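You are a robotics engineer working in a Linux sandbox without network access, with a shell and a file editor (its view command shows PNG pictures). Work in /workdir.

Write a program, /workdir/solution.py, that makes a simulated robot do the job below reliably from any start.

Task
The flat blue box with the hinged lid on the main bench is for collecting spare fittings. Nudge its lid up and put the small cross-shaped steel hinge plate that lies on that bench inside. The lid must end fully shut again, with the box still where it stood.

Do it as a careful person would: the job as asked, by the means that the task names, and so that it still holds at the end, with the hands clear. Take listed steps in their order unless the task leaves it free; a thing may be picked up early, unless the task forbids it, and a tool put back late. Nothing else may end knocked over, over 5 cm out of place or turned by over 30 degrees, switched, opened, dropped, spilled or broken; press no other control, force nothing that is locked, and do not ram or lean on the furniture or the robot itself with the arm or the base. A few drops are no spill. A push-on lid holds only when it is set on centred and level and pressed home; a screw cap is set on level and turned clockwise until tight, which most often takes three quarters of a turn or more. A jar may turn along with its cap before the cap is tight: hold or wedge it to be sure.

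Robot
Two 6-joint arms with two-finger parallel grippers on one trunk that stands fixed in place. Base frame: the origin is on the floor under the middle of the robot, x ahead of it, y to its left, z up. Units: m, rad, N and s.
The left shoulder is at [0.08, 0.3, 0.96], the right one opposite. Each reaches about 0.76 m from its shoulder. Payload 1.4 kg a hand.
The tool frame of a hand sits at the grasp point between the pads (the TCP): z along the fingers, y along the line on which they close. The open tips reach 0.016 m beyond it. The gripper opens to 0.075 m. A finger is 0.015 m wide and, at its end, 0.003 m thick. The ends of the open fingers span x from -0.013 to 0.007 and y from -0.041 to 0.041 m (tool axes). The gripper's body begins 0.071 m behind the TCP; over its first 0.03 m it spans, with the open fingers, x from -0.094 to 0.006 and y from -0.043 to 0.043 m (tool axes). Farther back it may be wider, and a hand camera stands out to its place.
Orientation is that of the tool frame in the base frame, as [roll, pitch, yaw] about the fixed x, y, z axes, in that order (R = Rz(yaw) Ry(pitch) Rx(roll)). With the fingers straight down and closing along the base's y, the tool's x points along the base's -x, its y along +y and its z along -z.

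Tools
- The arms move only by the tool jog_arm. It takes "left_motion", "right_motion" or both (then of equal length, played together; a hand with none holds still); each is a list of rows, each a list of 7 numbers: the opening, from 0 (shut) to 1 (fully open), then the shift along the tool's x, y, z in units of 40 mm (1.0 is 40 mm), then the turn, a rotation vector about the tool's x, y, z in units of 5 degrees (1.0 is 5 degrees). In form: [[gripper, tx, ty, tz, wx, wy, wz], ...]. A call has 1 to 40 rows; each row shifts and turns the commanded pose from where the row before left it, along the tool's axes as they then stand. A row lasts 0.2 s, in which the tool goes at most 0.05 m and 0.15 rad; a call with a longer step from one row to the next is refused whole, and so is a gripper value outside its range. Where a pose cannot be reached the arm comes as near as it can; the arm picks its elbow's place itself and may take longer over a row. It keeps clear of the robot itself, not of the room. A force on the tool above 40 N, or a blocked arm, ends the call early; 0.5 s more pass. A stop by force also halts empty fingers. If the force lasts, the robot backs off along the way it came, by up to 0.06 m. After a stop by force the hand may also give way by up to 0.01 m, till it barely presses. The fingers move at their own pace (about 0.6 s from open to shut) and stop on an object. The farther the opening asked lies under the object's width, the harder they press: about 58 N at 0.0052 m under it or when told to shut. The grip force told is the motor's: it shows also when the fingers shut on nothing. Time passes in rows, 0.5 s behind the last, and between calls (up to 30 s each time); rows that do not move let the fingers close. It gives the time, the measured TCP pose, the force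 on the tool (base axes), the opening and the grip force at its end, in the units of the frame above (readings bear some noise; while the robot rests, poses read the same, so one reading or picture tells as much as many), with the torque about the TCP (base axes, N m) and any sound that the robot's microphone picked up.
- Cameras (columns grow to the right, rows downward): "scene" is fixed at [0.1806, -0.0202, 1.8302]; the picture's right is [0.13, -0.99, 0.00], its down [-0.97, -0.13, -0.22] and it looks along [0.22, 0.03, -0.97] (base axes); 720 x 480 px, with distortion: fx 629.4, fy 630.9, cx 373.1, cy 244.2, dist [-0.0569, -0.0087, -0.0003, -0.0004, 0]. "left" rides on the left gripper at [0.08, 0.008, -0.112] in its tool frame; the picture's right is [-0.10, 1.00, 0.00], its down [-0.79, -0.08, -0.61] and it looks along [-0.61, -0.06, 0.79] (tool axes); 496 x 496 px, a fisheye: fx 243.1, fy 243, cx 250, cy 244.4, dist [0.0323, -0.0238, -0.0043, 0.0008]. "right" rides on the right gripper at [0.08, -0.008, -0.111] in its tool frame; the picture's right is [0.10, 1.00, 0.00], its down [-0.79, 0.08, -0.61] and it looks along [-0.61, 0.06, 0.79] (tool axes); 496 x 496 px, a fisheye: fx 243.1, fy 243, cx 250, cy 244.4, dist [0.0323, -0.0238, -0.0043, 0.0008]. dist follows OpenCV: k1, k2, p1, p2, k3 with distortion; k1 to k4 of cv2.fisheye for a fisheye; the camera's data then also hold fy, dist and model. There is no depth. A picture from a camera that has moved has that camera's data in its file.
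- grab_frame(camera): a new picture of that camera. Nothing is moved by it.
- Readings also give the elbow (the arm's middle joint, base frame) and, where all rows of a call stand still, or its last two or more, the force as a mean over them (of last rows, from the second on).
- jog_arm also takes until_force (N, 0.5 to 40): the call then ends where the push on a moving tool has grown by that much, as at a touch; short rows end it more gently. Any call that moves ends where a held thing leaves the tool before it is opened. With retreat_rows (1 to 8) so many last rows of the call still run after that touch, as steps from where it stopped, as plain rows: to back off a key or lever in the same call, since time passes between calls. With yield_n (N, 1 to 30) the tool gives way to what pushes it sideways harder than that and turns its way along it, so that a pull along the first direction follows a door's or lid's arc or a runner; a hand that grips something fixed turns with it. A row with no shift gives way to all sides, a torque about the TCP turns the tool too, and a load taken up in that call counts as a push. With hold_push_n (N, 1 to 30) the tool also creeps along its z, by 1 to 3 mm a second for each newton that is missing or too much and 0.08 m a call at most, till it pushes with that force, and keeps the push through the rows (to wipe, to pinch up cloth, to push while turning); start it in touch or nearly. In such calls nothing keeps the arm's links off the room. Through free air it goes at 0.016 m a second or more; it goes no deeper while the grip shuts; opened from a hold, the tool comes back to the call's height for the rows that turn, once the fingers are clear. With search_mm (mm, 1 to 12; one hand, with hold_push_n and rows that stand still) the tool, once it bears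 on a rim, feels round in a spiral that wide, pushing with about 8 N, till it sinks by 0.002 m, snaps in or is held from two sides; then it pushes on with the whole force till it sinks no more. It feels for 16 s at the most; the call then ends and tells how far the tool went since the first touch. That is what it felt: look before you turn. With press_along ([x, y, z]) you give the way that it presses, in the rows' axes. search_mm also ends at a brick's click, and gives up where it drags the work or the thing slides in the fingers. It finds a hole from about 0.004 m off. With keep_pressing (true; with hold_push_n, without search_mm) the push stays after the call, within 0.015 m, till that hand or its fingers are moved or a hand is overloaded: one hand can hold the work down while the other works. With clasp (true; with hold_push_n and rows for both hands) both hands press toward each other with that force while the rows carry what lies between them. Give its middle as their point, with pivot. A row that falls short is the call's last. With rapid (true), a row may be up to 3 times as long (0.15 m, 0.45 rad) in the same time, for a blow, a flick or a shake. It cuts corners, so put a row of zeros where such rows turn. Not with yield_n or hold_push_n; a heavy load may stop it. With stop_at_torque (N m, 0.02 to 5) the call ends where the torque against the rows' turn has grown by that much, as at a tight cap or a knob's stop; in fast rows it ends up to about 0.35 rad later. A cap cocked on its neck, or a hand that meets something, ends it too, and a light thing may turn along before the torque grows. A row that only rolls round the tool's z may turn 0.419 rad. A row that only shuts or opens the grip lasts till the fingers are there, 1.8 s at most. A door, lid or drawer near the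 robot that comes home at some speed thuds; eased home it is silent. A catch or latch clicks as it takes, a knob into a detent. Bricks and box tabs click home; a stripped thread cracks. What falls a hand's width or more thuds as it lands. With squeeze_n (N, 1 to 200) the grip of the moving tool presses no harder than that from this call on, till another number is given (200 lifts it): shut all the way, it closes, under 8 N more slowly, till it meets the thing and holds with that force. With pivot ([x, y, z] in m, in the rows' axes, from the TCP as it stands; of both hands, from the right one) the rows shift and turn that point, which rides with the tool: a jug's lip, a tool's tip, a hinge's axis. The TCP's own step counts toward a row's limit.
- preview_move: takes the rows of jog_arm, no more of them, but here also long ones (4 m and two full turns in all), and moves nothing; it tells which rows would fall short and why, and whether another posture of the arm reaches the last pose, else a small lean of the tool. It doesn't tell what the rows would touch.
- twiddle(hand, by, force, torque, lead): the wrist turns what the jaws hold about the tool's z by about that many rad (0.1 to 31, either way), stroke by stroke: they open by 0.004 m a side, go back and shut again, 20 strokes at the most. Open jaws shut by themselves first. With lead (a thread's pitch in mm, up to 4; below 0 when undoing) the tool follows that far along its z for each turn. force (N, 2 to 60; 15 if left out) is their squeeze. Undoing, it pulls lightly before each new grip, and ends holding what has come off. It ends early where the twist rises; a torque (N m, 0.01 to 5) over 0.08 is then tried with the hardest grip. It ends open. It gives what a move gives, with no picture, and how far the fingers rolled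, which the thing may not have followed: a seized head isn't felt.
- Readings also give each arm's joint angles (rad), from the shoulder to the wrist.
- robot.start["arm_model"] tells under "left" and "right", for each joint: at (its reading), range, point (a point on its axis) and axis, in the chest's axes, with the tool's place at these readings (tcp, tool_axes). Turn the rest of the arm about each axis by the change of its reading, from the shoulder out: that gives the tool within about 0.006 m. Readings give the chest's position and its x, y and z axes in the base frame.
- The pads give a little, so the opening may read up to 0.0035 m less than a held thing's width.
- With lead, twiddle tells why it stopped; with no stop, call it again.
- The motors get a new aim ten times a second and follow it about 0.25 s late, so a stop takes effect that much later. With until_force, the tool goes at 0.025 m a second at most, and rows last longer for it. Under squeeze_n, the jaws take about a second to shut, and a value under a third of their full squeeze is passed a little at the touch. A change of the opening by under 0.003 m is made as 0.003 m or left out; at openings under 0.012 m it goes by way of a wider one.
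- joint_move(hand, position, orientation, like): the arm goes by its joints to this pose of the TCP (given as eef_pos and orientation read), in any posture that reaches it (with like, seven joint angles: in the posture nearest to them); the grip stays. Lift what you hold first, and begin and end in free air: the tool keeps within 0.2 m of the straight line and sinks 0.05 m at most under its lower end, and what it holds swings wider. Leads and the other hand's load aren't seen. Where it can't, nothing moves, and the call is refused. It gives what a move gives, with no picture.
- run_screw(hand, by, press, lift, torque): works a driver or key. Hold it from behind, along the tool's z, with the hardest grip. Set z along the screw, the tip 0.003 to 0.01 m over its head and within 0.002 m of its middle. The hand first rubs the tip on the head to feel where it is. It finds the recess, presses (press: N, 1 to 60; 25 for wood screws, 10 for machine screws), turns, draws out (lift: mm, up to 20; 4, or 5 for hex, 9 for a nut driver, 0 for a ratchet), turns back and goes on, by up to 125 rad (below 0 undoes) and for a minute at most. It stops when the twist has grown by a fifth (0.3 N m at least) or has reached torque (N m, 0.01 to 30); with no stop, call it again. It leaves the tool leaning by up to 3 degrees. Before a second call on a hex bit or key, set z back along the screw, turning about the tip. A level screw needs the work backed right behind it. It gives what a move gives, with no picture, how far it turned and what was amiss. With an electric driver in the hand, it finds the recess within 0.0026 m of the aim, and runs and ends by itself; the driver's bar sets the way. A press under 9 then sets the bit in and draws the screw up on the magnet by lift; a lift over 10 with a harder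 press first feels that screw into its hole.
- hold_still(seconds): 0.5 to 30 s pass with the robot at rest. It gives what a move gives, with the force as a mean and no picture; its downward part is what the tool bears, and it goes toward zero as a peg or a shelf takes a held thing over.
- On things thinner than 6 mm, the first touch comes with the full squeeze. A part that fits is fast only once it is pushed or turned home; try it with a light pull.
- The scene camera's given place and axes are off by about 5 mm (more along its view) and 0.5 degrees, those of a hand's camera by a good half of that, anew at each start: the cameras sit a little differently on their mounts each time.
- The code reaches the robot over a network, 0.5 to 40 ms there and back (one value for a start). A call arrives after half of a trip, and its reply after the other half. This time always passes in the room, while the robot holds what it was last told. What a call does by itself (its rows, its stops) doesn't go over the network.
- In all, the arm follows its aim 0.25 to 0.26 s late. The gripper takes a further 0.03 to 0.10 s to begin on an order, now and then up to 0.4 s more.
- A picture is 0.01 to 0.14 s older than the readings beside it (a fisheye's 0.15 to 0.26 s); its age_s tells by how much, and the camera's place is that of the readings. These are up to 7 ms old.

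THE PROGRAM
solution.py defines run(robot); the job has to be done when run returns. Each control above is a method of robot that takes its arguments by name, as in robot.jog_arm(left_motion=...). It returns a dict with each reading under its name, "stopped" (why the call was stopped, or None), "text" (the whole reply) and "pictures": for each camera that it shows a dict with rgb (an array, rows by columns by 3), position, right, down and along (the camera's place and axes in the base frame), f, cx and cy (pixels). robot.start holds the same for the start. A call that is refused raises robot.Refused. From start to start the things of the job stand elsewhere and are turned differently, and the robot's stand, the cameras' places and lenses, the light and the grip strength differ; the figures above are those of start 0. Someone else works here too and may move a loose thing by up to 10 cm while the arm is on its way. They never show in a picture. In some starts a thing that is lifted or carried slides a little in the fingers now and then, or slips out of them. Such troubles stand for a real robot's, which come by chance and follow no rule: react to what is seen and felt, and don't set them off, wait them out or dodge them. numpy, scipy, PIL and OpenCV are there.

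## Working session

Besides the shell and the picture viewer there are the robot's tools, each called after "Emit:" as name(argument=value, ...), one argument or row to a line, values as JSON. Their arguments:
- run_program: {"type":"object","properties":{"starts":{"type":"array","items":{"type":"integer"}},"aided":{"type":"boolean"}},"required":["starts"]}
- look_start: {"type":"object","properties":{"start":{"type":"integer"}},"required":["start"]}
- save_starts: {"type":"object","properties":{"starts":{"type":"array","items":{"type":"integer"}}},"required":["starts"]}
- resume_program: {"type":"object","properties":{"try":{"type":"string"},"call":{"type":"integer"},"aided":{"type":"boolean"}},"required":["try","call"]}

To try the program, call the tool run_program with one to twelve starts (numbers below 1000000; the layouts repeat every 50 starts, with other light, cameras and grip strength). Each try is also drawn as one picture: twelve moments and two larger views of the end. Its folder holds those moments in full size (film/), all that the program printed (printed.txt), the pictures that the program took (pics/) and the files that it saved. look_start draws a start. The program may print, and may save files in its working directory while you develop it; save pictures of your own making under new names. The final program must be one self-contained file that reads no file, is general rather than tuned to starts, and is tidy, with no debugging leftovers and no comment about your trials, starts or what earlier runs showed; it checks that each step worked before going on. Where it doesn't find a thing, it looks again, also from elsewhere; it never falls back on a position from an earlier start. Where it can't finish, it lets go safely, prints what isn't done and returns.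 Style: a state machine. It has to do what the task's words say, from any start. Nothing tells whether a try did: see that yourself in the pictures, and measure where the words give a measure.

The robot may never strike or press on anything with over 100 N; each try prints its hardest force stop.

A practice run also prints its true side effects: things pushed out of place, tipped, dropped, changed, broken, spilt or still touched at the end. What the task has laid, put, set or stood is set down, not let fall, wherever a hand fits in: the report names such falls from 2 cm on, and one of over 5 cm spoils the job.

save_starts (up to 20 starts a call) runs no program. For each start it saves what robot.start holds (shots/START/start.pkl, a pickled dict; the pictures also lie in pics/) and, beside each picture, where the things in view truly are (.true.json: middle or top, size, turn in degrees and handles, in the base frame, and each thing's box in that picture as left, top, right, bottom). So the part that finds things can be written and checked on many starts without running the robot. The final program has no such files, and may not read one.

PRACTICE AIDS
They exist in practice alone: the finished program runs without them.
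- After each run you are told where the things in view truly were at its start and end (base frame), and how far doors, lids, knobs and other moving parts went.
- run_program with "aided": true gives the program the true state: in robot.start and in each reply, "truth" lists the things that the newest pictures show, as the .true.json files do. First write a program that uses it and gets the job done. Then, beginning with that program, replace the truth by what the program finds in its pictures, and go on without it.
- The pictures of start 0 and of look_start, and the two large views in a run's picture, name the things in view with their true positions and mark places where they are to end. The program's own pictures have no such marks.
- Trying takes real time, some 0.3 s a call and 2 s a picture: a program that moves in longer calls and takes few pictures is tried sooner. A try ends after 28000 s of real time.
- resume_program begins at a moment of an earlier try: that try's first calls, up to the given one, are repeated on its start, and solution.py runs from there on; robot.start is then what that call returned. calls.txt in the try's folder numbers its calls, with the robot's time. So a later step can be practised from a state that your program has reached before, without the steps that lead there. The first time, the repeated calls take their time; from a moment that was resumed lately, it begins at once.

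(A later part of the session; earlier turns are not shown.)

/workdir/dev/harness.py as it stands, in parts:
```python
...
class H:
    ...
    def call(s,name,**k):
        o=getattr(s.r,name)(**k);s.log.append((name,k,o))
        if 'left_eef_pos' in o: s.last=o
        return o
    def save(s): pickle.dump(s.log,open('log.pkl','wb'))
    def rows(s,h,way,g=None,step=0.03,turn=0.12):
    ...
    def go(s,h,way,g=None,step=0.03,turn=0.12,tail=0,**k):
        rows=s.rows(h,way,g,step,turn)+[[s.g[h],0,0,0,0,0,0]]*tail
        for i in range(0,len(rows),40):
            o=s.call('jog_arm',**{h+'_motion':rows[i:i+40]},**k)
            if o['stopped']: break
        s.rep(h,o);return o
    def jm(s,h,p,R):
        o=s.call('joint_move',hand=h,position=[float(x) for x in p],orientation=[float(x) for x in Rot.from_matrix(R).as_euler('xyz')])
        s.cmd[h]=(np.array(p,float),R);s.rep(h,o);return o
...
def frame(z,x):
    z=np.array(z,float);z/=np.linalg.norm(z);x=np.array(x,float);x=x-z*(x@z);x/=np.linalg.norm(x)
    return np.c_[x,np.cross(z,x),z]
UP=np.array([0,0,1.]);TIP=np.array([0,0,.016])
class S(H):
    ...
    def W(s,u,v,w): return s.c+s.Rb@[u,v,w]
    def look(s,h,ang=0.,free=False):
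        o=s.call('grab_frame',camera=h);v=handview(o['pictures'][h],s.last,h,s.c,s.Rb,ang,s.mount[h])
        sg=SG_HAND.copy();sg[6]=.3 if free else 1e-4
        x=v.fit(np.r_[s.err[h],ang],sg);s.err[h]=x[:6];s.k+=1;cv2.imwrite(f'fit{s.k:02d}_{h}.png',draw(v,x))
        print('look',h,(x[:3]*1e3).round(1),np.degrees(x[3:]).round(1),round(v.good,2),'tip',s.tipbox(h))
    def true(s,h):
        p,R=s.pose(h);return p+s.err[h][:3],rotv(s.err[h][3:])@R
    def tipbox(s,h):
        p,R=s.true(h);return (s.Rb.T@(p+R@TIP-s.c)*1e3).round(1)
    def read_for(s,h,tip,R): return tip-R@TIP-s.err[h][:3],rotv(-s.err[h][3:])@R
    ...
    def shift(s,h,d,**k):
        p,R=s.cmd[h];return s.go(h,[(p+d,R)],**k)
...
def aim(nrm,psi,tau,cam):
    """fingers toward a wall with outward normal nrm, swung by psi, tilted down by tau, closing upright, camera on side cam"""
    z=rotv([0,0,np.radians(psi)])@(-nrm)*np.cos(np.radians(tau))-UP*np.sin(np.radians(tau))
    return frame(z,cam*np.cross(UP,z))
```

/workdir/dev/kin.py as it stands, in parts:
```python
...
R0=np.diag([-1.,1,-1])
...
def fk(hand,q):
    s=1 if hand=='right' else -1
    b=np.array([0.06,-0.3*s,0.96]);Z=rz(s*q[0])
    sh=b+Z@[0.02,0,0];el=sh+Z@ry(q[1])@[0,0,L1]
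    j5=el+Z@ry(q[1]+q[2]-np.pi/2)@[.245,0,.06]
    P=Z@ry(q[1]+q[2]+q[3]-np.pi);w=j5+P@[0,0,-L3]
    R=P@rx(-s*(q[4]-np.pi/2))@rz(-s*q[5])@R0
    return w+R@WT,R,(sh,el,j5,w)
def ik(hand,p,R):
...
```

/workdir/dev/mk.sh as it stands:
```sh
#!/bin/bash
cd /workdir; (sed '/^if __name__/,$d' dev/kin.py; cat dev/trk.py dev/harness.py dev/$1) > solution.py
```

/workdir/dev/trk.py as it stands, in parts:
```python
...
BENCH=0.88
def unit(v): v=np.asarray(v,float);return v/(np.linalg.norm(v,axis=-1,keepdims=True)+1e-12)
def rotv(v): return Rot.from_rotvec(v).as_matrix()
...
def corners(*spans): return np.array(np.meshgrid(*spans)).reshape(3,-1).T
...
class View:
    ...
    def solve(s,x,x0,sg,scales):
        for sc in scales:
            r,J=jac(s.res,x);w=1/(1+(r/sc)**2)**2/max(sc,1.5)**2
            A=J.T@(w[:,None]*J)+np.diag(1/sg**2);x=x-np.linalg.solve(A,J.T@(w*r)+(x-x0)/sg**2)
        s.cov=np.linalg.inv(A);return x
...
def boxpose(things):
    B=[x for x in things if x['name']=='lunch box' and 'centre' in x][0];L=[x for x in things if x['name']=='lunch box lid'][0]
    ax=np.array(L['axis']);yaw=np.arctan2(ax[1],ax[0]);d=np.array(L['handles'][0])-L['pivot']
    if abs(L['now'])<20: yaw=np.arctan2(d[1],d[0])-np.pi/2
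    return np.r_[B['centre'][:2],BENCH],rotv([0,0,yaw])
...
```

```bash
cd /workdir; cat >> dev/harness.py <<'EOF'
KJ=np.array([78,74,76,13,12,11.])
def jacobian(h,q):
    p,R,_=fk(h,q);o=[]
    for e in np.eye(6):
        p1,R1,_=fk(h,q+1e-6*e);o.append(np.r_[p1-p,Rot.from_matrix(R1@R.T).as_rotvec()]/1e-6)
    return np.array(o).T
def wallframe(nrm,psi,tau,cam,lead=0.):
    """closing line lies in the wall (leaning out at the top by lead)"""
    z=rotv([0,0,np.radians(psi)])@(-nrm)*np.cos(np.radians(tau))-UP*np.sin(np.radians(tau))
    m=nrm*np.cos(np.radians(lead))-UP*np.sin(np.radians(lead));y=unit(np.cross(m,z));x=np.cross(y,z)
    if x@np.cross(UP,z)*cam<0: x=-x
    return frame(z,x)
def hull(width):
    h=width/2;P=[corners([-.094,.006],[-.045,.045],[-.085,-.055]),corners([.06,.1],[-.022,.022],[-.135,-.095])]
    t=np.linspace(0,2*np.pi,12,endpoint=False);P.append(np.c_[-.044+.03*np.cos(t),.03*np.sin(t),np.full(12,-.2)])
    for s in(1,-1): P+=[corners([-.006,.006],[s*h,s*(h+.003)],[.016]),corners([-.065,.006],[s*h,s*(h+.027)],[-.05])]
    return np.vstack(P)
class F(S):
    def __init__(s,robot):
        S.__init__(s,robot);s.goal={};s.bias={h:np.zeros(6) for h in('left','right')};s.wr={h:np.zeros(6) for h in('left','right')}
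    def q(s,h): return np.delete(s.last[h+'_joint angles'],2)
    def qdes(s,h):
        tip,R=s.goal[h];q,m=ik(h,*s.read_for(h,tip,R));assert q is not None,(h,m)
        return q
    def qcmd(s,h):
        q=s.qdes(h);R=s.goal[h][1];w=s.wr[h].copy();w[3:]+=np.cross(R@TIP,w[:3])
        return q+s.bias[h]+jacobian(h,q).T@w/KJ
    def send(s,hands=('left','right'),n=1,g={},tail=0,step=.03,**k):
        C={h:fk(h,s.qcmd(h))[:2] for h in hands}
        for h in hands:
            n=max(n,int(np.ceil(np.linalg.norm(C[h][0]-s.cmd[h][0])/step)),int(np.ceil(Rot.from_matrix(C[h][1]@s.cmd[h][1].T).magnitude()/.12)))
        M={}
        for h in hands:
            (p0,R0),(p1,R1)=s.cmd[h],C[h];rv=Rot.from_matrix(R0.T@R1).as_rotvec();g0=s.g[h];g1=g.get(h,g0);rows=[]
            for i in range(1,n+1): rows+=s.rows(h,[(p0+(p1-p0)*i/n,R0@rotv(rv*i/n))],g0+(g1-g0)*i/n,1,1)
            M[h+'_motion']=rows+[[float(g1),0,0,0,0,0,0]]*tail
        o=s.call('jog_arm',**M,**k)
        if o['stopped'] or 'short' in o['text']: print('!!',o['stopped'],o['text'][:300])
        return o
    def settle(s,hands,tol=.0012,n=5,**k):
        s.send(hands,**k)
        for i in range(n):
            todo=[]
            for h in hands:
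                e=s.qdes(h)-s.q(h);d=jacobian(h,s.q(h))@e
                if np.linalg.norm(d[:3])>tol or np.linalg.norm(d[3:])>.012: s.bias[h]=np.clip(s.bias[h]+e,-.06,.06);todo.append(h)
            if not todo: break
            s.send(todo)
    def force(s,h):
        q=s.q(h);qc=ik(h,*s.cmd[h])[0];w=np.linalg.solve(jacobian(h,q).T,KJ*(qc-q));return w
    def st(s,tag='',hands=('left','right')):
        o=s.last;t=[x for x in o['truth'] if x['name'].startswith('lunch') and 'centre' in x]
        a=[x['now'] for x in t if 'now' in x];b=[((s.Rb.T@(x['centre']-s.c)*1e3).round(0).tolist(),x['yaw'],x['tilt']) for x in t if 'yaw' in x]
        snd=[l for l in o['text'].split('\n') if 'sound' in l or 'heard' in l or 'click' in l]
        print(tag,len(s.log)-1,'lid',a,*b,*[f"| {h[0]} {s.tipbox(h)} rot{np.degrees(s.Rb.T@Rot.from_matrix(s.true(h)[1]@s.goal[h][1].T).as_rotvec()).round(1)} w{o[h+'_gripper_width']*1e3:.0f} g{o[h+'_grasp_force']} F{(s.Rb.T@o[h+'_ft_force']).round(0)}" for h in hands],snd or '')
EOF
cat > dev/srch.py <<'EOF'
import sys,json,pickle
exec(open('/workdir/dev/kin.py').read().split("if __name__")[0]);exec(open('/workdir/dev/trk.py').read());exec(open('/workdir/dev/harness.py').read())
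def box(n): return boxpose(json.load(open(f'/workdir/shots/{n}/pics/000_scene.true.json'))['things'])
if __name__=='__main__':
  c,Rb=box(0)
  for h,sg in(('left',-1),('right',1)):
    nrm=Rb[:,0]*sg;print(h,nrm)
    for psi in(20,30,40,50):
      for tau in(12,16,20,25):
        for cam in(1,-1):
          R=wallframe(nrm,-sg*psi,tau,cam);tip=c+Rb@[sg*.101,.025,.038];p=tip-R@TIP
          q,m=ik(h,p,R);P=hull(.045)@R.T+p
          if m>0: print(psi,tau,cam,round(m,2),'zmin',((P[:,2]-BENCH)*1e3).min().round(),'wall',np.sort((P-tip)@nrm*1e3)[[0,8]].round(),'ytilt',np.degrees(np.arccos(abs(R[2,1]))).round(),q.round(2))
EOF
python dev/srch.py
```

```text
left [-0.1542  0.988   0.    ]
20 12 1 0.65 zmin -6.0 wall [-2. 28.] ytilt 32.0 [ 0.57  0.52  2.17 -0.88  1.09 -1.16]
20 12 -1 0.13 zmin -31.0 wall [-2. 58.] ytilt 32.0 [ 0.4   0.73  2.01 -0.91  0.92  1.93]
20 16 1 0.83 zmin -6.0 wall [-3. 24.] ytilt 40.0 [ 0.57  0.48  2.11 -0.71  1.1  -1.07]
20 16 -1 0.05 zmin -31.0 wall [-3. 57.] ytilt 40.0 [ 0.41  0.69  2.01 -0.78  0.94  2.01]
20 20 1 1.0 zmin -3.0 wall [-3. 19.] ytilt 47.0 [ 0.58  0.45  2.05 -0.54  1.11 -1.  ]
20 25 1 1.1 zmin 3.0 wall [-3. 11.] ytilt 54.0 [ 0.58  0.44  1.95 -0.34  1.13 -0.93]
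30 12 1 0.59 zmin 4.0 wall [-3. 10.] ytilt 23.0 [ 0.66  0.53  2.21 -0.95  1.34 -1.27]
30 12 -1 0.24 zmin -20.0 wall [-3. 41.] ytilt 23.0 [ 0.45  0.67  2.11 -0.98  1.14  1.82]
30 16 1 0.75 zmin 8.0 wall [-3.  7.] ytilt 30.0 [ 0.66  0.48  2.16 -0.79  1.35 -1.19]
30 16 -1 0.17 zmin -20.0 wall [-3. 37.] ytilt 30.0 [ 0.46  0.63  2.1  -0.85  1.16  1.89]
30 20 1 0.91 zmin 10.0 wall [-3.  3.] ytilt 36.0 [ 0.66  0.45  2.1  -0.62  1.35 -1.12]
30 20 -1 0.11 zmin -19.0 wall [-3. 32.] ytilt 36.0 [ 0.46  0.59  2.08 -0.73  1.17  1.95]
30 25 1 1.02 zmin 15.0 wall [-4.  4.] ytilt 43.0 [ 0.66  0.43  2.02 -0.43  1.36 -1.04]
30 25 -1 0.04 zmin -15.0 wall [-4. 25.] ytilt 43.0 [ 0.47  0.55  2.05 -0.56  1.19  2.02]
40 12 1 0.57 zmin 3.0 wall [-9.  4.] ytilt 18.0 [ 0.75  0.55  2.19 -0.97  1.6  -1.32]
40 12 -1 0.29 zmin -12.0 wall [-4. 17.] ytilt 18.0 [ 0.52  0.63  2.18 -1.03  1.38  1.77]
40 16 1 0.73 zmin 9.0 wall [-11.   4.] ytilt 24.0 [ 0.74  0.5   2.16 -0.81  1.6  -1.25]
40 16 -1 0.22 zmin -12.0 wall [-4. 14.] ytilt 24.0 [ 0.53  0.59  2.17 -0.9   1.39  1.83]
40 20 1 0.88 zmin 14.0 wall [-14.   2.] ytilt 30.0 [ 0.74  0.47  2.1  -0.65  1.59 -1.18]
40 20 -1 0.17 zmin -10.0 wall [-4. 10.] ytilt 30.0 [ 0.53  0.55  2.15 -0.77  1.39  1.89]
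40 25 1 0.96 zmin 15.0 wall [-18.  -1.] ytilt 36.0 [ 0.74  0.44  2.03 -0.46  1.59 -1.1 ]
40 25 -1 0.1 zmin -7.0 wall [-4.  5.] ytilt 36.0 [ 0.53  0.51  2.11 -0.6   1.41  1.96]
50 12 1 0.6 zmin 3.0 wall [-28.  -5.] ytilt 16.0 [ 0.82  0.59  2.14 -0.94  1.85 -1.34]
50 12 -1 0.3 zmin -7.0 wall [-8.  5.] ytilt 16.0 [ 0.6   0.6   2.23 -1.04  1.63  1.76]
50 16 1 0.75 zmin 9.0 wall [-30.  -5.] ytilt 21.0 [ 0.82  0.54  2.1  -0.79  1.84 -1.27]
50 16 -1 0.24 zmin -5.0 wall [-10.   5.] ytilt 21.0 [ 0.6   0.55  2.21 -0.91  1.63  1.81]
50 20 1 0.86 zmin 13.0 wall [-32.  -5.] ytilt 25.0 [ 0.82  0.51  2.06 -0.63  1.83 -1.2 ]
50 20 -1 0.19 zmin -3.0 wall [-13.   5.] ytilt 25.0 [ 0.6   0.52  2.18 -0.78  1.63  1.87]
50 25 1 0.94 zmin 14.0 wall [-35.  -5.] ytilt 31.0 [ 0.81  0.48  1.98 -0.44  1.81 -1.12]
50 25 -1 0.12 zmin 1.0 wall [-17.   5.] ytilt 31.0 [ 0.61  0.48  2.14 -0.61  1.63  1.94]
right [ 0.1542 -0.988  -0.    ]
20 12 1 0.08 zmin -31.0 wall [-2. 58.] ytilt 32.0 [-0.27  1.21  0.8   1.46  0.22  0.19]
20 16 1 0.19 zmin -31.0 wall [-3. 57.] ytilt 40.0 [-0.27  1.14  0.9   1.35  0.29  0.4 ]
20 20 1 0.25 zmin -29.0 wall [-3. 51.] ytilt 47.0 [-0.26  1.08  0.97  1.28  0.36  0.55]
20 25 1 0.3 zmin -23.0 wall [-3. 42.] ytilt 54.0 [-0.26  1.03  1.02  1.24  0.44  0.71]
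30 12 1 0.19 zmin -20.0 wall [-3. 41.] ytilt 23.0 [-0.28  0.83  1.51  0.39  0.23  0.77]
30 16 1 0.26 zmin -20.0 wall [-3. 37.] ytilt 30.0 [-0.27  0.83  1.47  0.52  0.29  0.78]
30 20 1 0.33 zmin -19.0 wall [-3. 32.] ytilt 36.0 [-0.27  0.82  1.45  0.62  0.36  0.82]
30 25 1 0.41 zmin -15.0 wall [-4. 25.] ytilt 43.0 [-0.26  0.8   1.42  0.7   0.45  0.88]
40 12 1 0.3 zmin -12.0 wall [-4. 17.] ytilt 18.0 [-0.28  0.69  1.87 -0.3   0.34  1.16]
40 12 -1 0.2 zmin 3.0 wall [-9.  4.] ytilt 18.0 [-0.2   0.42  2.27 -0.56  0.4  -1.86]
40 16 1 0.35 zmin -12.0 wall [-4. 14.] ytilt 24.0 [-0.27  0.67  1.82 -0.09  0.39  1.1 ]
40 16 -1 0.16 zmin 9.0 wall [-11.   4.] ytilt 24.0 [-0.19  0.37  2.21 -0.32  0.45 -1.9 ]
40 20 1 0.41 zmin -10.0 wall [-4. 10.] ytilt 30.0 [-0.27  0.65  1.78  0.08  0.44  1.07]
40 20 -1 0.15 zmin 14.0 wall [-14.   2.] ytilt 30.0 [-0.18  0.34  2.15 -0.13  0.5  -1.91]
40 25 1 0.48 zmin -7.0 wall [-4.  5.] ytilt 36.0 [-0.26  0.64  1.73  0.24  0.51  1.07]
40 25 -1 0.15 zmin 15.0 wall [-18.  -1.] ytilt 36.0 [-0.16  0.32  2.07  0.06  0.58 -1.91]
50 12 1 0.46 zmin -7.0 wall [-8.  5.] ytilt 16.0 [-0.27  0.62  2.07 -0.67  0.49  1.34]
50 12 -1 0.35 zmin 3.0 wall [-28.  -5.] ytilt 16.0 [-0.14  0.4   2.42 -0.87  0.61 -1.71]
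50 16 1 0.49 zmin -5.0 wall [-10.   5.] ytilt 21.0 [-0.26  0.58  2.04 -0.47  0.53  1.28]
50 16 -1 0.32 zmin 9.0 wall [-30.  -5.] ytilt 21.0 [-0.13  0.33  2.38 -0.66  0.64 -1.74]
50 20 1 0.54 zmin -3.0 wall [-13.   5.] ytilt 25.0 [-0.26  0.55  2.   -0.29  0.57  1.25]
50 20 -1 0.3 zmin 13.0 wall [-32.  -5.] ytilt 25.0 [-0.12  0.29  2.33 -0.47  0.68 -1.76]
50 25 1 0.6 zmin 1.0 wall [-17.   5.] ytilt 31.0 [-0.25  0.52  1.95 -0.1   0.63  1.22]
50 25 -1 0.29 zmin 14.0 wall [-35.  -5.] ytilt 31.0 [-0.1   0.25  2.25 -0.25  0.74 -1.77]
```

```bash
cd /workdir; cat > dev/t1.py <<'EOF'
from srch import *
c,Rb=box(48);n=Rb[:,1]
for psi in(25,35,45):
  for tau in(15,20,25):
    for cam in(1,-1):
      R=wallframe(n,psi,tau,cam,15);tip=c+Rb@[0,.068,.031];p=tip-R@TIP
      q,m=ik('left',p,R);P=hull(.025)@R.T+p
      if m>0: print(psi,tau,cam,round(m,2),'zmin',((P[:,2]-BENCH)*1e3).min().round(),'wall',np.sort((P-tip)@n*1e3)[[0,8]].round(),'ytilt',np.degrees(np.arccos(abs(R[2,1]))).round(),(Rb.T@R).T.round(2).tolist())
for psi in(-25,-35):
  for tau in(25,35):
      R=frame(wallframe(-n,psi,tau,1)[:,2],-UP);tip=c+Rb@[0,-.068,.036];p=tip-R@TIP
      for R in(R,aim(-n,psi,tau,1),aim(-n,psi,tau,-1)):
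        q,m=ik('right',p,R);P=hull(0)@R.T+p
        print(psi,tau,round(m,2),'zmin',((P[:,2]-BENCH)*1e3).min().round(),'wall',np.sort((P-tip)@-n*1e3)[[0,8]].round())
EOF
cd dev; python t1.py
```

```text
25 15 1 0.74 zmin -27.0 wall [-5. 12.] ytilt 51.0 [[0.51, 0.45, -0.73], [0.76, 0.17, 0.63], [0.41, -0.88, -0.26]]
25 20 1 0.88 zmin -19.0 wall [-5.  6.] ytilt 56.0 [[0.43, 0.5, -0.75], [0.81, 0.15, 0.56], [0.4, -0.85, -0.34]]
25 25 1 0.97 zmin -8.0 wall [-5.  5.] ytilt 60.0 [[0.36, 0.55, -0.75], [0.85, 0.14, 0.51], [0.38, -0.82, -0.42]]
35 15 1 0.67 zmin -18.0 wall [-7.  7.] ytilt 42.0 [[0.54, 0.58, -0.61], [0.63, 0.2, 0.75], [0.55, -0.79, -0.26]]
35 20 1 0.83 zmin -10.0 wall [-11.   6.] ytilt 46.0 [[0.47, 0.61, -0.64], [0.7, 0.18, 0.69], [0.54, -0.77, -0.34]]
35 25 1 0.91 zmin -1.0 wall [-16.   2.] ytilt 51.0 [[0.4, 0.65, -0.65], [0.76, 0.17, 0.63], [0.52, -0.74, -0.42]]
45 15 1 0.65 zmin -9.0 wall [-27.  -1.] ytilt 35.0 [[0.5, 0.7, -0.51], [0.53, 0.22, 0.82], [0.68, -0.68, -0.26]]
45 20 1 0.83 zmin -2.0 wall [-30.  -1.] ytilt 40.0 [[0.44, 0.72, -0.54], [0.6, 0.21, 0.77], [0.66, -0.66, -0.34]]
45 25 1 0.91 zmin 7.0 wall [-33.  -2.] ytilt 44.0 [[0.38, 0.74, -0.55], [0.67, 0.19, 0.72], [0.64, -0.64, -0.42]]
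-25 25 0.53 zmin -8.0 wall [-4.  4.]
-25 25 0.48 zmin 25.0 wall [-4. 39.]
-25 25 -0.36 zmin 25.0 wall [-4.  4.]
-25 35 0.69 zmin 18.0 wall [-15.   4.]
-25 35 0.64 zmin 34.0 wall [-4. 27.]
-25 35 -0.44 zmin 34.0 wall [-10.   4.]
-35 25 0.67 zmin -8.0 wall [-6.  4.]
-35 25 0.59 zmin 25.0 wall [-4. 17.]
-35 25 -0.06 zmin 25.0 wall [-17.   3.]
-35 35 0.81 zmin 18.0 wall [-22.   3.]
-35 35 0.73 zmin 34.0 wall [-5.  7.]
-35 35 -0.16 zmin 34.0 wall [-27.   3.]
```

```bash
cd /workdir; cat > dev/e10.py <<'EOF'
def run(robot):
    h=F(robot);n=h.Rb[:,1];u=h.Rb[:,0];L,Rt='left','right'
    try:
        for a in(L,Rt): h.shift(a,UP*.11)
        RA=aim(n,35,17,-1);z=unit(.5*n+np.array([.35,0,-1]));RB=frame(z,[-1,0,0])
        for a,t,R in((L,h.W(0,.10,.037),RA),(Rt,h.W(0,-.057,.09),RB)):
            p,Rr=h.read_for(a,t+UP*.10,R);h.jm(a,p,Rr);h.go(a,[(p-UP*.05,Rr)],g=0);h.look(a);h.goal[a]=(t,R);h.settle([a]);h.look(a);h.settle([a])
        h.goal[Rt]=(h.W(0,-.057,.073),RB);h.goal[L]=(h.W(0,.074,.034),RA);h.settle([L]);h.send([Rt]);h.look(L);h.look(Rt);h.st('near')
        for D,H in((8,2),(16,6),(25,10),(25,13)):
            h.wr[Rt][:3]=-UP*D+n*H;h.send([Rt],n=3);h.st('press',[Rt])
        h.look(Rt)
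        for k in range(10):
            h.goal[L]=(h.W(0,.074,.034+.005*(k+1)),RA);h.send([L]);h.st('lift',[L])
        h.look(L,free=True);h.call('grab_frame',camera='scene');h.st('end')
    finally: h.save()
EOF
dev/mk.sh e10.py; cat > dev/t1.py <<'EOF'
from srch import *
c,Rb=box(48);n=Rb[:,1]
z=unit(.5*n+np.array([.35,0,-1]));R=frame(z,[-1,0,0])
for w in(.19,.073): print(ik('right',c+Rb@[0,-.057,w]-R@TIP,R))
EOF
cd dev; python t1.py
```

```text
(array([0.1235, 0.5128, 0.8186, 1.4371, 1.1701, 0.2688]), np.float64(0.09887839588866632))
(array([0.1235, 0.3945, 1.4732, 0.9008, 1.1701, 0.2688]), np.float64(0.6351523789596656))
```

Emit:
run_program(
  starts=[48],
  aided=true,
)

```text
start 48: the program ran to its end; ended at 40 s after 54 calls; force stops 0; side effects: lunch box lid is still touched; picture: runs/014_start48/film.png
truly, at the start (base frame, m): hinge plate middle [0.545, 0.022, 0.884], turned -97.0 degrees; lunch box top [0.465, -0.11, 0.884], turned -178.0 degrees; lunch box middle [0.465, -0.11, 0.901], turned -178.0 degrees; lunch box lid middle [0.465, -0.108, 0.947], turned to -0.0 degrees (shut 0.0, open 105.0); round knob middle [0.585, -0.375, 0.892], turned 90.0 degrees; freshly glued block middle [0.46, 0.59, 0.905], turned -88.0 degrees; freshly glued block middle [0.52, 0.59, 0.905], turned -90.0 degrees; dark pine sample middle [0.625, 0.54, 0.89], turned -87.0 degrees
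truly, at the end (base frame, m): hinge plate middle [0.545, 0.022, 0.884], turned -97.0 degrees; lunch box lid middle [0.467, -0.092, 0.947], turned to -0.0 degrees (shut 0.0, open 105.0); lunch box middle [0.467, -0.095, 0.901], turned -179.0 degrees; round knob middle [0.585, -0.375, 0.892], turned 90.0 degrees; marked drawer front middle [0.79, -0.13, 0.901], turned -90.0 degrees; right runner screw middle [0.79, 0.14, 0.896], slid to 0.014 (shut 0.0, open 0.014); filled trim board middle [0.75, -0.45, 0.889], turned -88.0 degrees; middle runner screw middle [0.79, 0.25, 0.91], slid to 0.0 (shut 0.0, open 0.014)
truly, parts that move: lunch box lid turns from 0 (shut) to 105 (open) degrees: -0 at the start, -0 to -0 on the way, -0 at the end; right runner screw slides from 0 (shut) to 14 (open) mm: 14 at the start, 14 to 14 on the way, 14 at the end; middle runner screw slides from 0 (shut) to 14 (open) mm: 0 at the start, 0 to 0 on the way, 0 at the end
 82.1]
look left [  3.8  -2.4 -11.5] [2.1 0.3 1.1 0. ] 0.98 tip [-0.8 98.2 32.9]
look right [-1.5  0.2 -1.3] [ 0.3 -0.4 -0.5  0. ] 0.99 tip [  0.  -59.  134.3]
look right [-1.2  0.4  0.4] [-0.1 -0.6 -0.7  0. ] 1.0 tip [ -0.8 -56.1  95.4]
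look left [  5.4  -0.9 -10.7] [2.2 0.1 1.  0. ] 0.9 tip [ 2.1 74.9 34.9]
look right [-1.4  1.5  1.1] [-0.5 -0.4 -0.6  0. ] 0.98 tip [  1.2 -55.8  77. ]
near 37 lid [-0.0] ([0.0, 0.0, 22.0], -178.0, 0) | l [ 2.1 74.9 34.9] rot[-0.1 -0.3 -0.1] w0 g38.8 F[-2.  2.  2.] | r [  1.2 -55.8  77. ] rot[-0.4  0.1  0.1] w0 g32.4 F[3. 1. 4.] 
press 38 lid [-0.0] ([0.0, 0.0, 22.0], -178.0, 0) | r [  0.1 -54.4  75.4] rot[0.6 0.3 0.4] w0 g31.4 F[ 3. -1. 11.] 
press 39 lid [-0.0] ([0.0, 0.0, 22.0], -178.0, 0) | r [ -0.  -53.1  74.2] rot[ 1.1 -0.   0.4] w0 g31.1 F[ 1. -6. 19.] 
press 40 lid [-0.0] ([0.0, 3.0, 22.0], -178.0, 0) | r [ -2.3 -49.9  67.1] rot[1.9 1.6 0.7] w0 g31.2 F[-3. -9. 23.] 
press 41 lid [-0.0] ([3.0, 9.0, 22.0], 180.0, 0) | r [ -2.8 -42.6  67.2] rot[3.3 1.6 1.2] w0 g32.2 F[ -4. -11.  23.] 
look right [  2.4 -10.6  14.8] [-1.9 -1.9  1.4 -0. ] 0.9 tip [  0.7 -55.   80.9]
lift 43 lid [-0.0] ([3.0, 9.0, 22.0], 180.0, 0) | l [ 7.6 80.3 34.6] rot[ 0.1 -0.4  1.1] w0 g38.9 F[-1.  4. -1.] 
lift 44 lid [-0.0] ([3.0, 9.0, 22.0], 180.0, 0) | l [ 7.7 80.5 34.6] rot[ 0.3 -0.2  1.3] w0 g38.5 F[ 0.  3. -4.] 
lift 45 lid [-0.0] ([3.0, 12.0, 22.0], 180.0, 0) | l [ 7.  82.  30.2] rot[1.2 1.4 1.8] w0 g39.1 F[ 1.  3. -4.] 
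lift 46 lid [-0.0] ([3.0, 12.0, 22.0], 180.0, 0) | l [ 7.1 82.6 34.7] rot[1.3 1.4 2. ] w0 g38.3 F[ 1.  4. -3.] 
lift 47 lid [-0.0] ([3.0, 12.0, 22.0], 180.0, 0) | l [ 6.6 83.2 38. ] rot[1.5 1.7 2.1] w0 g38.8 F[ 2.  1. -5.] 
lift 48 lid [-0.0] ([3.0, 12.0, 22.0], 180.0, 0) | l [ 6.2 84.1 40.4] rot[1.8 2.  2.3] w0 g38.8 F[ 1.  2. -4.] 
lift 49 lid [-0.0] ([3.0, 12.0, 22.0], 180.0, 0) | l [ 5.7 84.3 40.4] rot[2.3 2.9 2.3] w0 g38.3 F[ 0.  5. -5.] 
lift 50 lid [-0.0] ([3.0, 13.0, 22.0], 180.0, 0) | l [ 4.  84.8 40.5] rot[2.6 3.6 2.3] w0 g39.0 F[ 2.  3. -6.] 
lift 51 lid [-0.0] ([3.0, 14.0, 22.0], -180.0, 0) | l [ 3.7 85.3 40.4] rot[3.2 4.4 2.6] w0 g38.5 F[-0.  4. -6.] 
lift 52 lid [-0.0] ([3.0, 15.0, 21.0], -179.0, 0) | l [ 2.2 86.7 41. ] rot[3.9 5.  2.7] w0 g38.6 F[ 0.  2. -9.] 
look left [ -0.4 -15.5 -13.4] [2.9 0.3 3.5 0. ] 0.89 tip [-3.6 72.9 38.1]
end 54 lid [-0.0] ([3.0, 15.0, 21.0], -179.0, 0) | l [-3.6 72.9 38.1] rot[4.4 5.2 5.2] w0 g38.6 F[ 0.  2. -9.] | r [  1.2 -49.5  82.8] rot[3.  0.1 3.9] w0 g30.8 F[ -1. -10.  24.]
```

```bash
cd /workdir; cat $(ls -d runs/* | tail -1)/printed.txt | cut -c1-260
```

```text
look left [ 4.4 -1.8 -8.4] [ 2.7  0.2  1.  -0. ] 0.93 tip [ 4.  98.4 82.1]
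look left [  3.8  -2.4 -11.5] [2.1 0.3 1.1 0. ] 0.98 tip [-0.8 98.2 32.9]
look right [-1.5  0.2 -1.3] [ 0.3 -0.4 -0.5  0. ] 0.99 tip [  0.  -59.  134.3]
look right [-1.2  0.4  0.4] [-0.1 -0.6 -0.7  0. ] 1.0 tip [ -0.8 -56.1  95.4]
look left [  5.4  -0.9 -10.7] [2.2 0.1 1.  0. ] 0.9 tip [ 2.1 74.9 34.9]
look right [-1.4  1.5  1.1] [-0.5 -0.4 -0.6  0. ] 0.98 tip [  1.2 -55.8  77. ]
near 37 lid [-0.0] ([0.0, 0.0, 22.0], -178.0, 0) | l [ 2.1 74.9 34.9] rot[-0.1 -0.3 -0.1] w0 g38.8 F[-2.  2.  2.] | r [  1.2 -55.8  77. ] rot[-0.4  0.1  0.1] w0 g32.4 F[3. 1. 4.] 
press 38 lid [-0.0] ([0.0, 0.0, 22.0], -178.0, 0) | r [  0.1 -54.4  75.4] rot[0.6 0.3 0.4] w0 g31.4 F[ 3. -1. 11.] 
press 39 lid [-0.0] ([0.0, 0.0, 22.0], -178.0, 0) | r [ -0.  -53.1  74.2] rot[ 1.1 -0.   0.4] w0 g31.1 F[ 1. -6. 19.] 
press 40 lid [-0.0] ([0.0, 3.0, 22.0], -178.0, 0) | r [ -2.3 -49.9  67.1] rot[1.9 1.6 0.7] w0 g31.2 F[-3. -9. 23.] 
press 41 lid [-0.0] ([3.0, 9.0, 22.0], 180.0, 0) | r [ -2.8 -42.6  67.2] rot[3.3 1.6 1.2] w0 g32.2 F[ -4. -11.  23.] 
look right [  2.4 -10.6  14.8] [-1.9 -1.9  1.4 -0. ] 0.9 tip [  0.7 -55.   80.9]
lift 43 lid [-0.0] ([3.0, 9.0, 22.0], 180.0, 0) | l [ 7.6 80.3 34.6] rot[ 0.1 -0.4  1.1] w0 g38.9 F[-1.  4. -1.] 
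lift 44 lid [-0.0] ([3.0, 9.0, 22.0], 180.0, 0) | l [ 7.7 80.5 34.6] rot[ 0.3 -0.2  1.3] w0 g38.5 F[ 0.  3. -4.] 
lift 45 lid [-0.0] ([3.0, 12.0, 22.0], 180.0, 0) | l [ 7.  82.  30.2] rot[1.2 1.4 1.8] w0 g39.1 F[ 1.  3. -4.] 
lift 46 lid [-0.0] ([3.0, 12.0, 22.0], 180.0, 0) | l [ 7.1 82.6 34.7] rot[1.3 1.4 2. ] w0 g38.3 F[ 1.  4. -3.] 
lift 47 lid [-0.0] ([3.0, 12.0, 22.0], 180.0, 0) | l [ 6.6 83.2 38. ] rot[1.5 1.7 2.1] w0 g38.8 F[ 2.  1. -5.] 
lift 48 lid [-0.0] ([3.0, 12.0, 22.0], 180.0, 0) | l [ 6.2 84.1 40.4] rot[1.8 2.  2.3] w0 g38.8 F[ 1.  2. -4.] 
lift 49 lid [-0.0] ([3.0, 12.0, 22.0], 180.0, 0) | l [ 5.7 84.3 40.4] rot[2.3 2.9 2.3] w0 g38.3 F[ 0.  5. -5.] 
lift 50 lid [-0.0] ([3.0, 13.0, 22.0], 180.0, 0) | l [ 4.  84.8 40.5] rot[2.6 3.6 2.3] w0 g39.0 F[ 2.  3. -6.] 
lift 51 lid [-0.0] ([3.0, 14.0, 22.0], -180.0, 0) | l [ 3.7 85.3 40.4] rot[3.2 4.4 2.6] w0 g38.5 F[-0.  4. -6.] 
lift 52 lid [-0.0] ([3.0, 15.0, 21.0], -179.0, 0) | l [ 2.2 86.7 41. ] rot[3.9 5.  2.7] w0 g38.6 F[ 0.  2. -9.] 
look left [ -0.4 -15.5 -13.4] [2.9 0.3 3.5 0. ] 0.89 tip [-3.6 72.9 38.1]
end 54 lid [-0.0] ([3.0, 15.0, 21.0], -179.0, 0) | l [-3.6 72.9 38.1] rot[4.4 5.2 5.2] w0 g38.6 F[ 0.  2. -9.] | r [  1.2 -49.5  82.8] rot[3.  0.1 3.9] w0 g30.8 F[ -1. -10.  24.] 
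```

```bash
cd /workdir/runs/014_start48; ls . pics film; python - <<'EOF'
import cv2,glob,numpy as np
f=sorted(glob.glob('pics/*left.png'));a=cv2.imread(f[-1]);b=cv2.imread(f[-2])
o=[cv2.resize(x[140:340,150:350],None,fx=3,fy=3,interpolation=cv2.INTER_CUBIC) for x in(b,a)]
cv2.imwrite('/workdir/dev/c.png',np.hstack(o))
EOF
```

```text
.:
calls.txt
film
film.png
fit01_left.png
fit02_left.png
fit03_right.png
fit04_right.png
fit05_left.png
fit06_right.png
fit07_right.png
fit08_left.png
log.pkl
pics
printed.txt
solution.py

film:
00_0s.png
01_5s.png
02_11s.png
03_11s.png
04_17s.png
05_23s.png
06_29s.png
07_34s.png
08_39s.png
09_39s.png
10_40s.png
11_40s.png

pics:
000_left.json
000_left.png
000_right.json
000_right.png
000_scene.json
000_scene.png
006_left.json
006_left.png
013_left.json
013_left.png
024_right.json
024_right.png
031_right.json
031_right.png
040_left.json
040_left.png
041_right.json
041_right.png
047_right.json
047_right.png
060_left.json
060_left.png
061_scene.json
061_scene.png
```

View /workdir/dev/c.png

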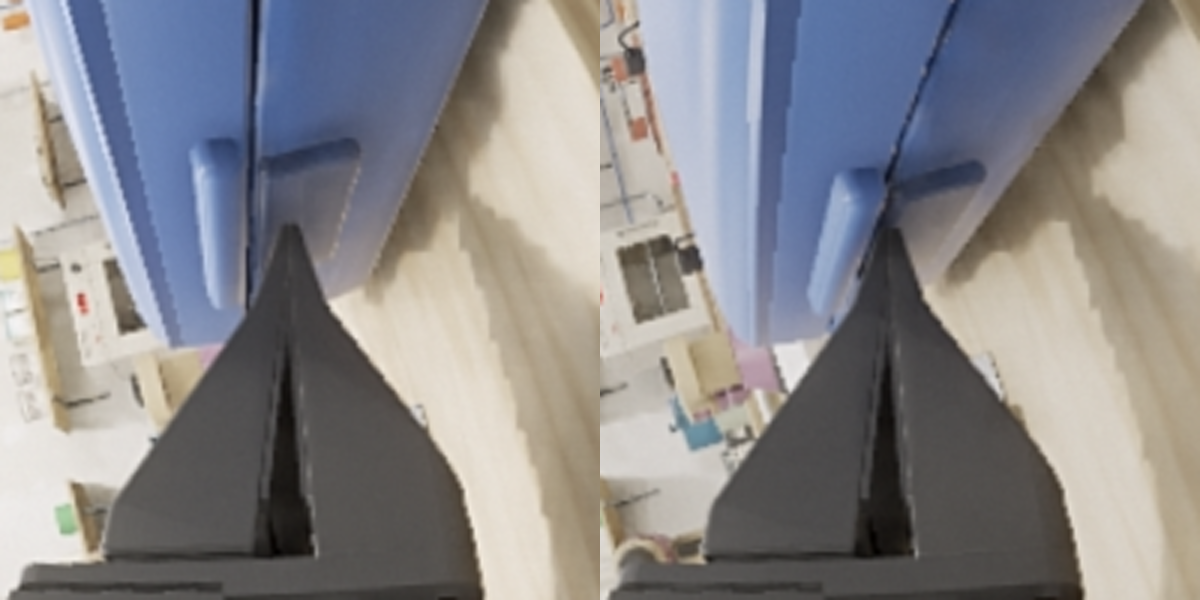

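```bash
cd /workdir; cat >> dev/harness.py <<'EOF'
def twotip(lo,up,n,gam):
    """pose with the wall-side corners of the two tips at lo and up, flat face to the wall, leaning out by gam"""
    y=unit(up-lo);m=unit(n-y*(n@y));d=np.cross(m,y);d=d*-np.sign(d[2])
    z=d*np.cos(np.radians(gam))-m*np.sin(np.radians(gam));R=frame(z,-m)
    return (lo+up)/2-R[:,0]*.005,R,np.linalg.norm(up-lo)-.003
def steep(n,t,gam,beta):
    g,b=np.radians([gam,beta]);z=-n*np.sin(g)+np.cos(g)*(t*np.sin(b)-UP*np.cos(b));return frame(z,-n)
EOF
cat > dev/t1.py <<'EOF'
from srch import *
c,Rb=box(48);n=Rb[:,1];W=lambda *a:c+Rb@np.array(a)
t=-Rb[:,0];print(t)
for gam in(30,40):
 for wu in(.036,.05,.06):
  tip,R,d=twotip(W(.025,.0635,.01),W(-.01,.07,wu),n,gam);p=tip-R@TIP
  q,m=ik('left',p,R);P=hull(d)@R.T+p
  print(gam,wu,round(d,3),round(m,2),q.round(2),'zmin',np.sort((P[:,2]-BENCH)*1e3)[:6].round(),(Rb.T@R).T.round(2).tolist())
R=steep(-n,t,35,30);print(ik('right',W(0,-.068,.036)-R@TIP,R))
EOF
cd dev; python t1.py
```

```text
[-0.9994 -0.0352 -0.    ]Traceback (most recent call last):
  File "/workdir/dev/t1.py", line 8, in <module>
    print(gam,wu,round(d,3),round(m,2),q.round(2),'zmin',np.sort((P[:,2]-BENCH)*1e3)[:6].round(),(Rb.T@R).T.round(2).tolist())
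                                       ^^^^^^^
AttributeError: 'NoneType' object has no attribute 'round'
```

```bash
cd /workdir/dev; sed -i 's/t=-Rb\[:,0\]/t=Rb[:,0]/; s/W(.025,.0635,.01),W(-.01,.07,wu)/W(-.025,.0635,.01),W(.01,.07,wu)/' t1.py; python t1.py
```

```text
[0.9994 0.0352 0.    ]
30 0.036 0.041 -0.16 [ 0.63  0.36  2.13 -0.22  1.54  2.22] zmin [-5.  4.  5.  6. 10. 11.] [[-0.2, -0.86, 0.48], [-0.79, -0.15, -0.59], [0.58, -0.49, -0.65]]
30 0.05 0.051 -0.05 [ 0.66  0.37  2.25 -0.49  1.63  2.11] zmin [-7. -3.  4.  7.  9.  9.] [[-0.31, -0.86, 0.41], [-0.65, -0.12, -0.75], [0.69, -0.5, -0.52]]
30 0.06 0.058 0.02 [ 0.67  0.38  2.29 -0.63  1.67  2.04] zmin [-6. -5.  5.  7.  8.  9.] [[-0.36, -0.86, 0.36], [-0.57, -0.11, -0.81], [0.74, -0.5, -0.45]]
40 0.036 0.041 -0.14 [ 0.56  0.42  2.2  -0.44  1.34  2.19] zmin [-22.  -9.  -5.   3.   4.   7.] [[-0.29, -0.76, 0.58], [-0.79, -0.15, -0.59], [0.53, -0.64, -0.56]]
40 0.05 0.051 -0.01 [ 0.58  0.44  2.28 -0.68  1.41  2.07] zmin [-21. -14.  -7.   3.   6.   6.] [[-0.42, -0.76, 0.49], [-0.65, -0.12, -0.75], [0.63, -0.64, -0.45]]
40 0.06 0.058 0.05 [ 0.58  0.45  2.31 -0.79  1.44  2.01] zmin [-17. -16.  -6.   4.   6.   6.] [[-0.48, -0.76, 0.44], [-0.57, -0.11, -0.81], [0.67, -0.64, -0.38]]
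(array([-0.0589,  0.298 ,  2.0209,  0.36  ,  0.9153,  1.468 ]), np.float64(0.5910294691950175))
```

```bash
cd /workdir/dev; cat > t1.py <<'EOF'
from srch import *
import matplotlib;matplotlib.use('Agg');import matplotlib.pyplot as plt
rows=[]
for s in range(50):
    T=json.load(open(f'/workdir/shots/{s}/pics/000_scene.true.json'))['things'];c,Rb=boxpose(T);n=Rb[:,1]
    pl=[x for x in T if x['name']=='hinge plate'];kn=[x for x in T if x['name']=='round knob']
    d=pickle.load(open(f'/workdir/shots/{s}/start.pkl','rb'))
    rows.append((round(np.degrees(np.arctan2(n[1],n[0]))),s,c[:2].round(2).tolist(),np.round(pl[0]['centre'][:2],2).tolist() if pl else None,np.round(kn[0]['centre'][:2],2).tolist() if kn else None,round(d['left_eef_pos'][0],2)))
for r in sorted(rows): print(*r)
EOF
python t1.py 2>&1 | tail -52
```

```text
Traceback (most recent call last):
  File "/workdir/dev/t1.py", line 2, in <module>
    import matplotlib;matplotlib.use('Agg');import matplotlib.pyplot as plt
    ^^^^^^^^^^^^^^^^^
ModuleNotFoundError: No module named 'matplotlib'
```

```bash
cd /workdir/dev; sed -i '/matplotlib/d' t1.py; python t1.py 2>&1 | tail -52; nproc; python -c "import mujoco" 2>&1 | tail -1
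```

```text
-179 24 [0.44, -0.12] [0.47, 0.29] [0.58, -0.29] 0.31
-175 34 [0.65, 0.06] [0.51, 0.07] [0.64, -0.42] 0.4
-174 17 [0.53, -0.05] [0.66, 0.08] [0.58, -0.42] 0.3
-149 7 [0.54, -0.08] [0.6, 0.3] [0.64, -0.24] 0.4
-144 47 [0.52, -0.01] [0.54, 0.17] [0.54, -0.4] 0.31
-140 43 [0.49, -0.2] [0.47, 0.18] [0.42, -0.4] 0.31
-130 12 [0.44, -0.25] [0.42, 0.14] [0.54, -0.49] 0.31
-130 18 [0.49, -0.08] [0.57, 0.13] [0.58, -0.34] 0.31
-128 29 [0.5, -0.15] [0.49, 0.21] [0.58, -0.32] 0.3
-124 1 [0.54, -0.15] [0.48, 0.19] None 0.4
-117 16 [0.56, -0.05] [0.48, 0.21] [0.64, -0.33] 0.4
-111 30 [0.53, -0.26] [0.64, 0.01] [0.64, -0.48] 0.4
-99 3 [0.54, -0.03] [0.64, 0.18] [0.62, -0.4] 0.3
-76 10 [0.57, -0.09] [0.59, 0.25] [0.58, -0.39] 0.31
-56 40 [0.49, 0.01] [0.54, 0.19] [0.54, -0.21] 0.3
-50 5 [0.48, -0.06] [0.55, 0.23] [0.58, -0.27] 0.31
-35 26 [0.62, -0.07] [0.5, 0.15] [0.68, -0.35] 0.4
-4 6 [0.47, -0.04] [0.53, 0.24] [0.54, -0.27] 0.31
-2 14 [0.62, -0.05] [0.44, 0.1] [0.58, -0.44] 0.31
1 9 [0.61, -0.03] [0.59, 0.16] [0.64, -0.26] 0.4
2 23 [0.39, -0.05] [0.6, 0.28] [0.54, -0.17] 0.31
5 25 [0.52, -0.14] [0.5, 0.06] None 0.3
5 42 [0.49, -0.14] [0.51, 0.14] [0.58, -0.29] 0.3
9 0 [0.49, -0.15] [0.42, 0.07] [0.58, -0.41] 0.31
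10 2 [0.58, -0.06] [0.63, 0.1] [0.58, -0.3] 0.31
34 20 [0.43, -0.08] [0.46, 0.39] [0.54, -0.25] 0.24
42 46 [0.48, -0.05] [0.44, 0.16] [0.58, -0.22] 0.3
47 44 [0.53, 0.01] [0.63, 0.29] [0.58, -0.27] 0.31
66 19 [0.48, -0.16] [0.51, 0.21] [0.63, -0.35] 0.3
71 38 [0.48, 0.03] [0.5, 0.27] [0.54, -0.24] 0.31
74 37 [0.57, -0.09] [0.53, 0.11] [0.58, -0.47] 0.31
76 27 [0.5, 0.04] [0.63, 0.25] [0.58, -0.19] 0.31
78 8 [0.53, -0.06] [0.44, 0.12] [0.58, -0.37] 0.31
91 21 [0.52, 0.01] [0.51, 0.12] None 0.31
92 48 [0.46, -0.11] [0.55, 0.02] [0.58, -0.38] 0.31
95 45 [0.51, -0.21] [0.47, -0.08] [0.45, -0.45] 0.3
97 31 [0.53, -0.08] [0.45, 0.07] None 0.31
108 4 [0.45, -0.05] [0.43, 0.17] [0.54, -0.24] 0.31
109 49 [0.58, -0.15] [0.48, 0.03] [0.49, -0.45] 0.31
128 28 [0.44, -0.16] [0.53, 0.03] [0.54, -0.49] 0.31
137 11 [0.53, -0.05] [0.47, 0.11] [0.59, -0.35] 0.3
138 41 [0.52, -0.1] [0.52, 0.13] [0.49, -0.4] 0.31
148 32 [0.53, 0.03] [0.44, 0.27] [0.54, -0.36] 0.25
152 15 [0.52, -0.24] [0.59, -0.01] [0.53, -0.45] 0.3
155 39 [0.57, -0.14] [0.55, 0.28] [0.64, -0.32] 0.4
156 13 [0.47, -0.14] [0.5, 0.07] [0.58, -0.51] 0.31
162 35 [0.56, -0.02] [0.57, 0.19] [0.64, -0.4] 0.4
168 36 [0.49, -0.09] [0.43, 0.22] [0.53, -0.35] 0.31
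170 33 [0.64, -0.0] [0.6, 0.39] [0.64, -0.21] 0.25
173 22 [0.54, -0.06] [0.6, 0.16] [0.64, -0.26] 0.4
2
```

```bash
cd /workdir; cat > dev/e11.py <<'EOF'
def run(robot):
    h=F(robot);n=h.Rb[:,1];u=h.Rb[:,0];L,Rt='left','right';d=unit(n+u)
    try:
        for a in(L,Rt): h.shift(a,UP*.11)
        tau=np.radians(30);RA=frame(-d*np.cos(tau)-UP*np.sin(tau),-UP);RB=aim(n,15,17,1)
        A=h.W(.104,.068,.034)-d*.028
        for a,t,R,g in((L,A+d*.04,RA,1),(Rt,h.W(-.01,.10,.034),RB,0)):
            p,Rr=h.read_for(a,t+UP*.10,R);h.jm(a,p,Rr);h.go(a,[(p-UP*.05,Rr)],g=g);h.look(a);h.goal[a]=(t,R);h.settle([a]);h.look(a);h.settle([a])
        h.goal[L]=(A,RA);h.settle([L]);h.look(L);h.settle([L]);h.st('near')
        for sq in(8,20,45):
            h.go(L,[h.cmd[L]],g=0,tail=6,squeeze_n=sq);h.st('squeeze',[L])
        h.look(L)
        h.goal[Rt]=(h.W(-.01,.0725,.034),RB);h.settle([Rt]);h.look(Rt);h.settle([Rt]);h.st('under')
        for k in range(10):
            h.goal[Rt]=(h.W(-.01,.0725,.034+.006*(k+1)),RB);h.send([Rt]);h.st('lift',[Rt])
        h.look(Rt,free=True);h.call('grab_frame',camera='scene');h.st('end')
    finally: h.save()
EOF
dev/mk.sh e11.py; cat > dev/t1.py <<'EOF'
from srch import *
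c,Rb=box(22);n=Rb[:,1];u=Rb[:,0];d=unit(n+u);W=lambda *a:c+Rb@np.array(a)
tau=np.radians(30);RA=frame(-d*np.cos(tau)-UP*np.sin(tau),-UP)
print(ik('left',W(.104,.068,.034)-RA@TIP,RA))
for psi in(-15,15):
  for cam in(1,-1):
    R=aim(n,psi,17,cam);print(psi,cam,ik('right',W(0,.07,.034)-R@TIP,R),R[:,0],R[:,2])
EOF
cd dev; python t1.py
```

```text
(array([ 0.394 ,  0.2653,  2.0897, -0.1975,  1.1273, -0.2778]), np.float64(0.964310521762783))
-15 1 (array([ 0.876 ,  0.425 ,  2.1834, -0.2449,  2.7186,  2.3174]), np.float64(-0.2584223352735977)) [ 0.3791  0.9254 -0.    ] [ 0.8849 -0.3625 -0.2924]
-15 -1 (array([ 0.936 ,  0.6795,  1.7208,  0.0688,  2.7585, -0.7095]), np.float64(0.3484843333569261)) [-0.3791 -0.9254  0.    ] [ 0.8849 -0.3625 -0.2924]
15 1 (array([ 0.6489,  0.3263,  2.5304, -0.9482,  2.0604,  1.7344]), np.float64(0.32456714124425035)) [-0.1344  0.9909  0.    ] [ 0.9476  0.1285 -0.2924]
15 -1 (array([ 0.868 ,  0.4464,  2.2977, -0.783 ,  2.2653, -1.3133]), np.float64(0.7456764743487159)) [ 0.1344 -0.9909 -0.    ] [ 0.9476  0.1285 -0.2924]
```

```bash
cd /workdir; sed -i 's/RB=aim(n,15,17,1)/RB=aim(n,25,17,-1)/' dev/e11.py; dev/mk.sh e11.py
```

```text
(no output)
```

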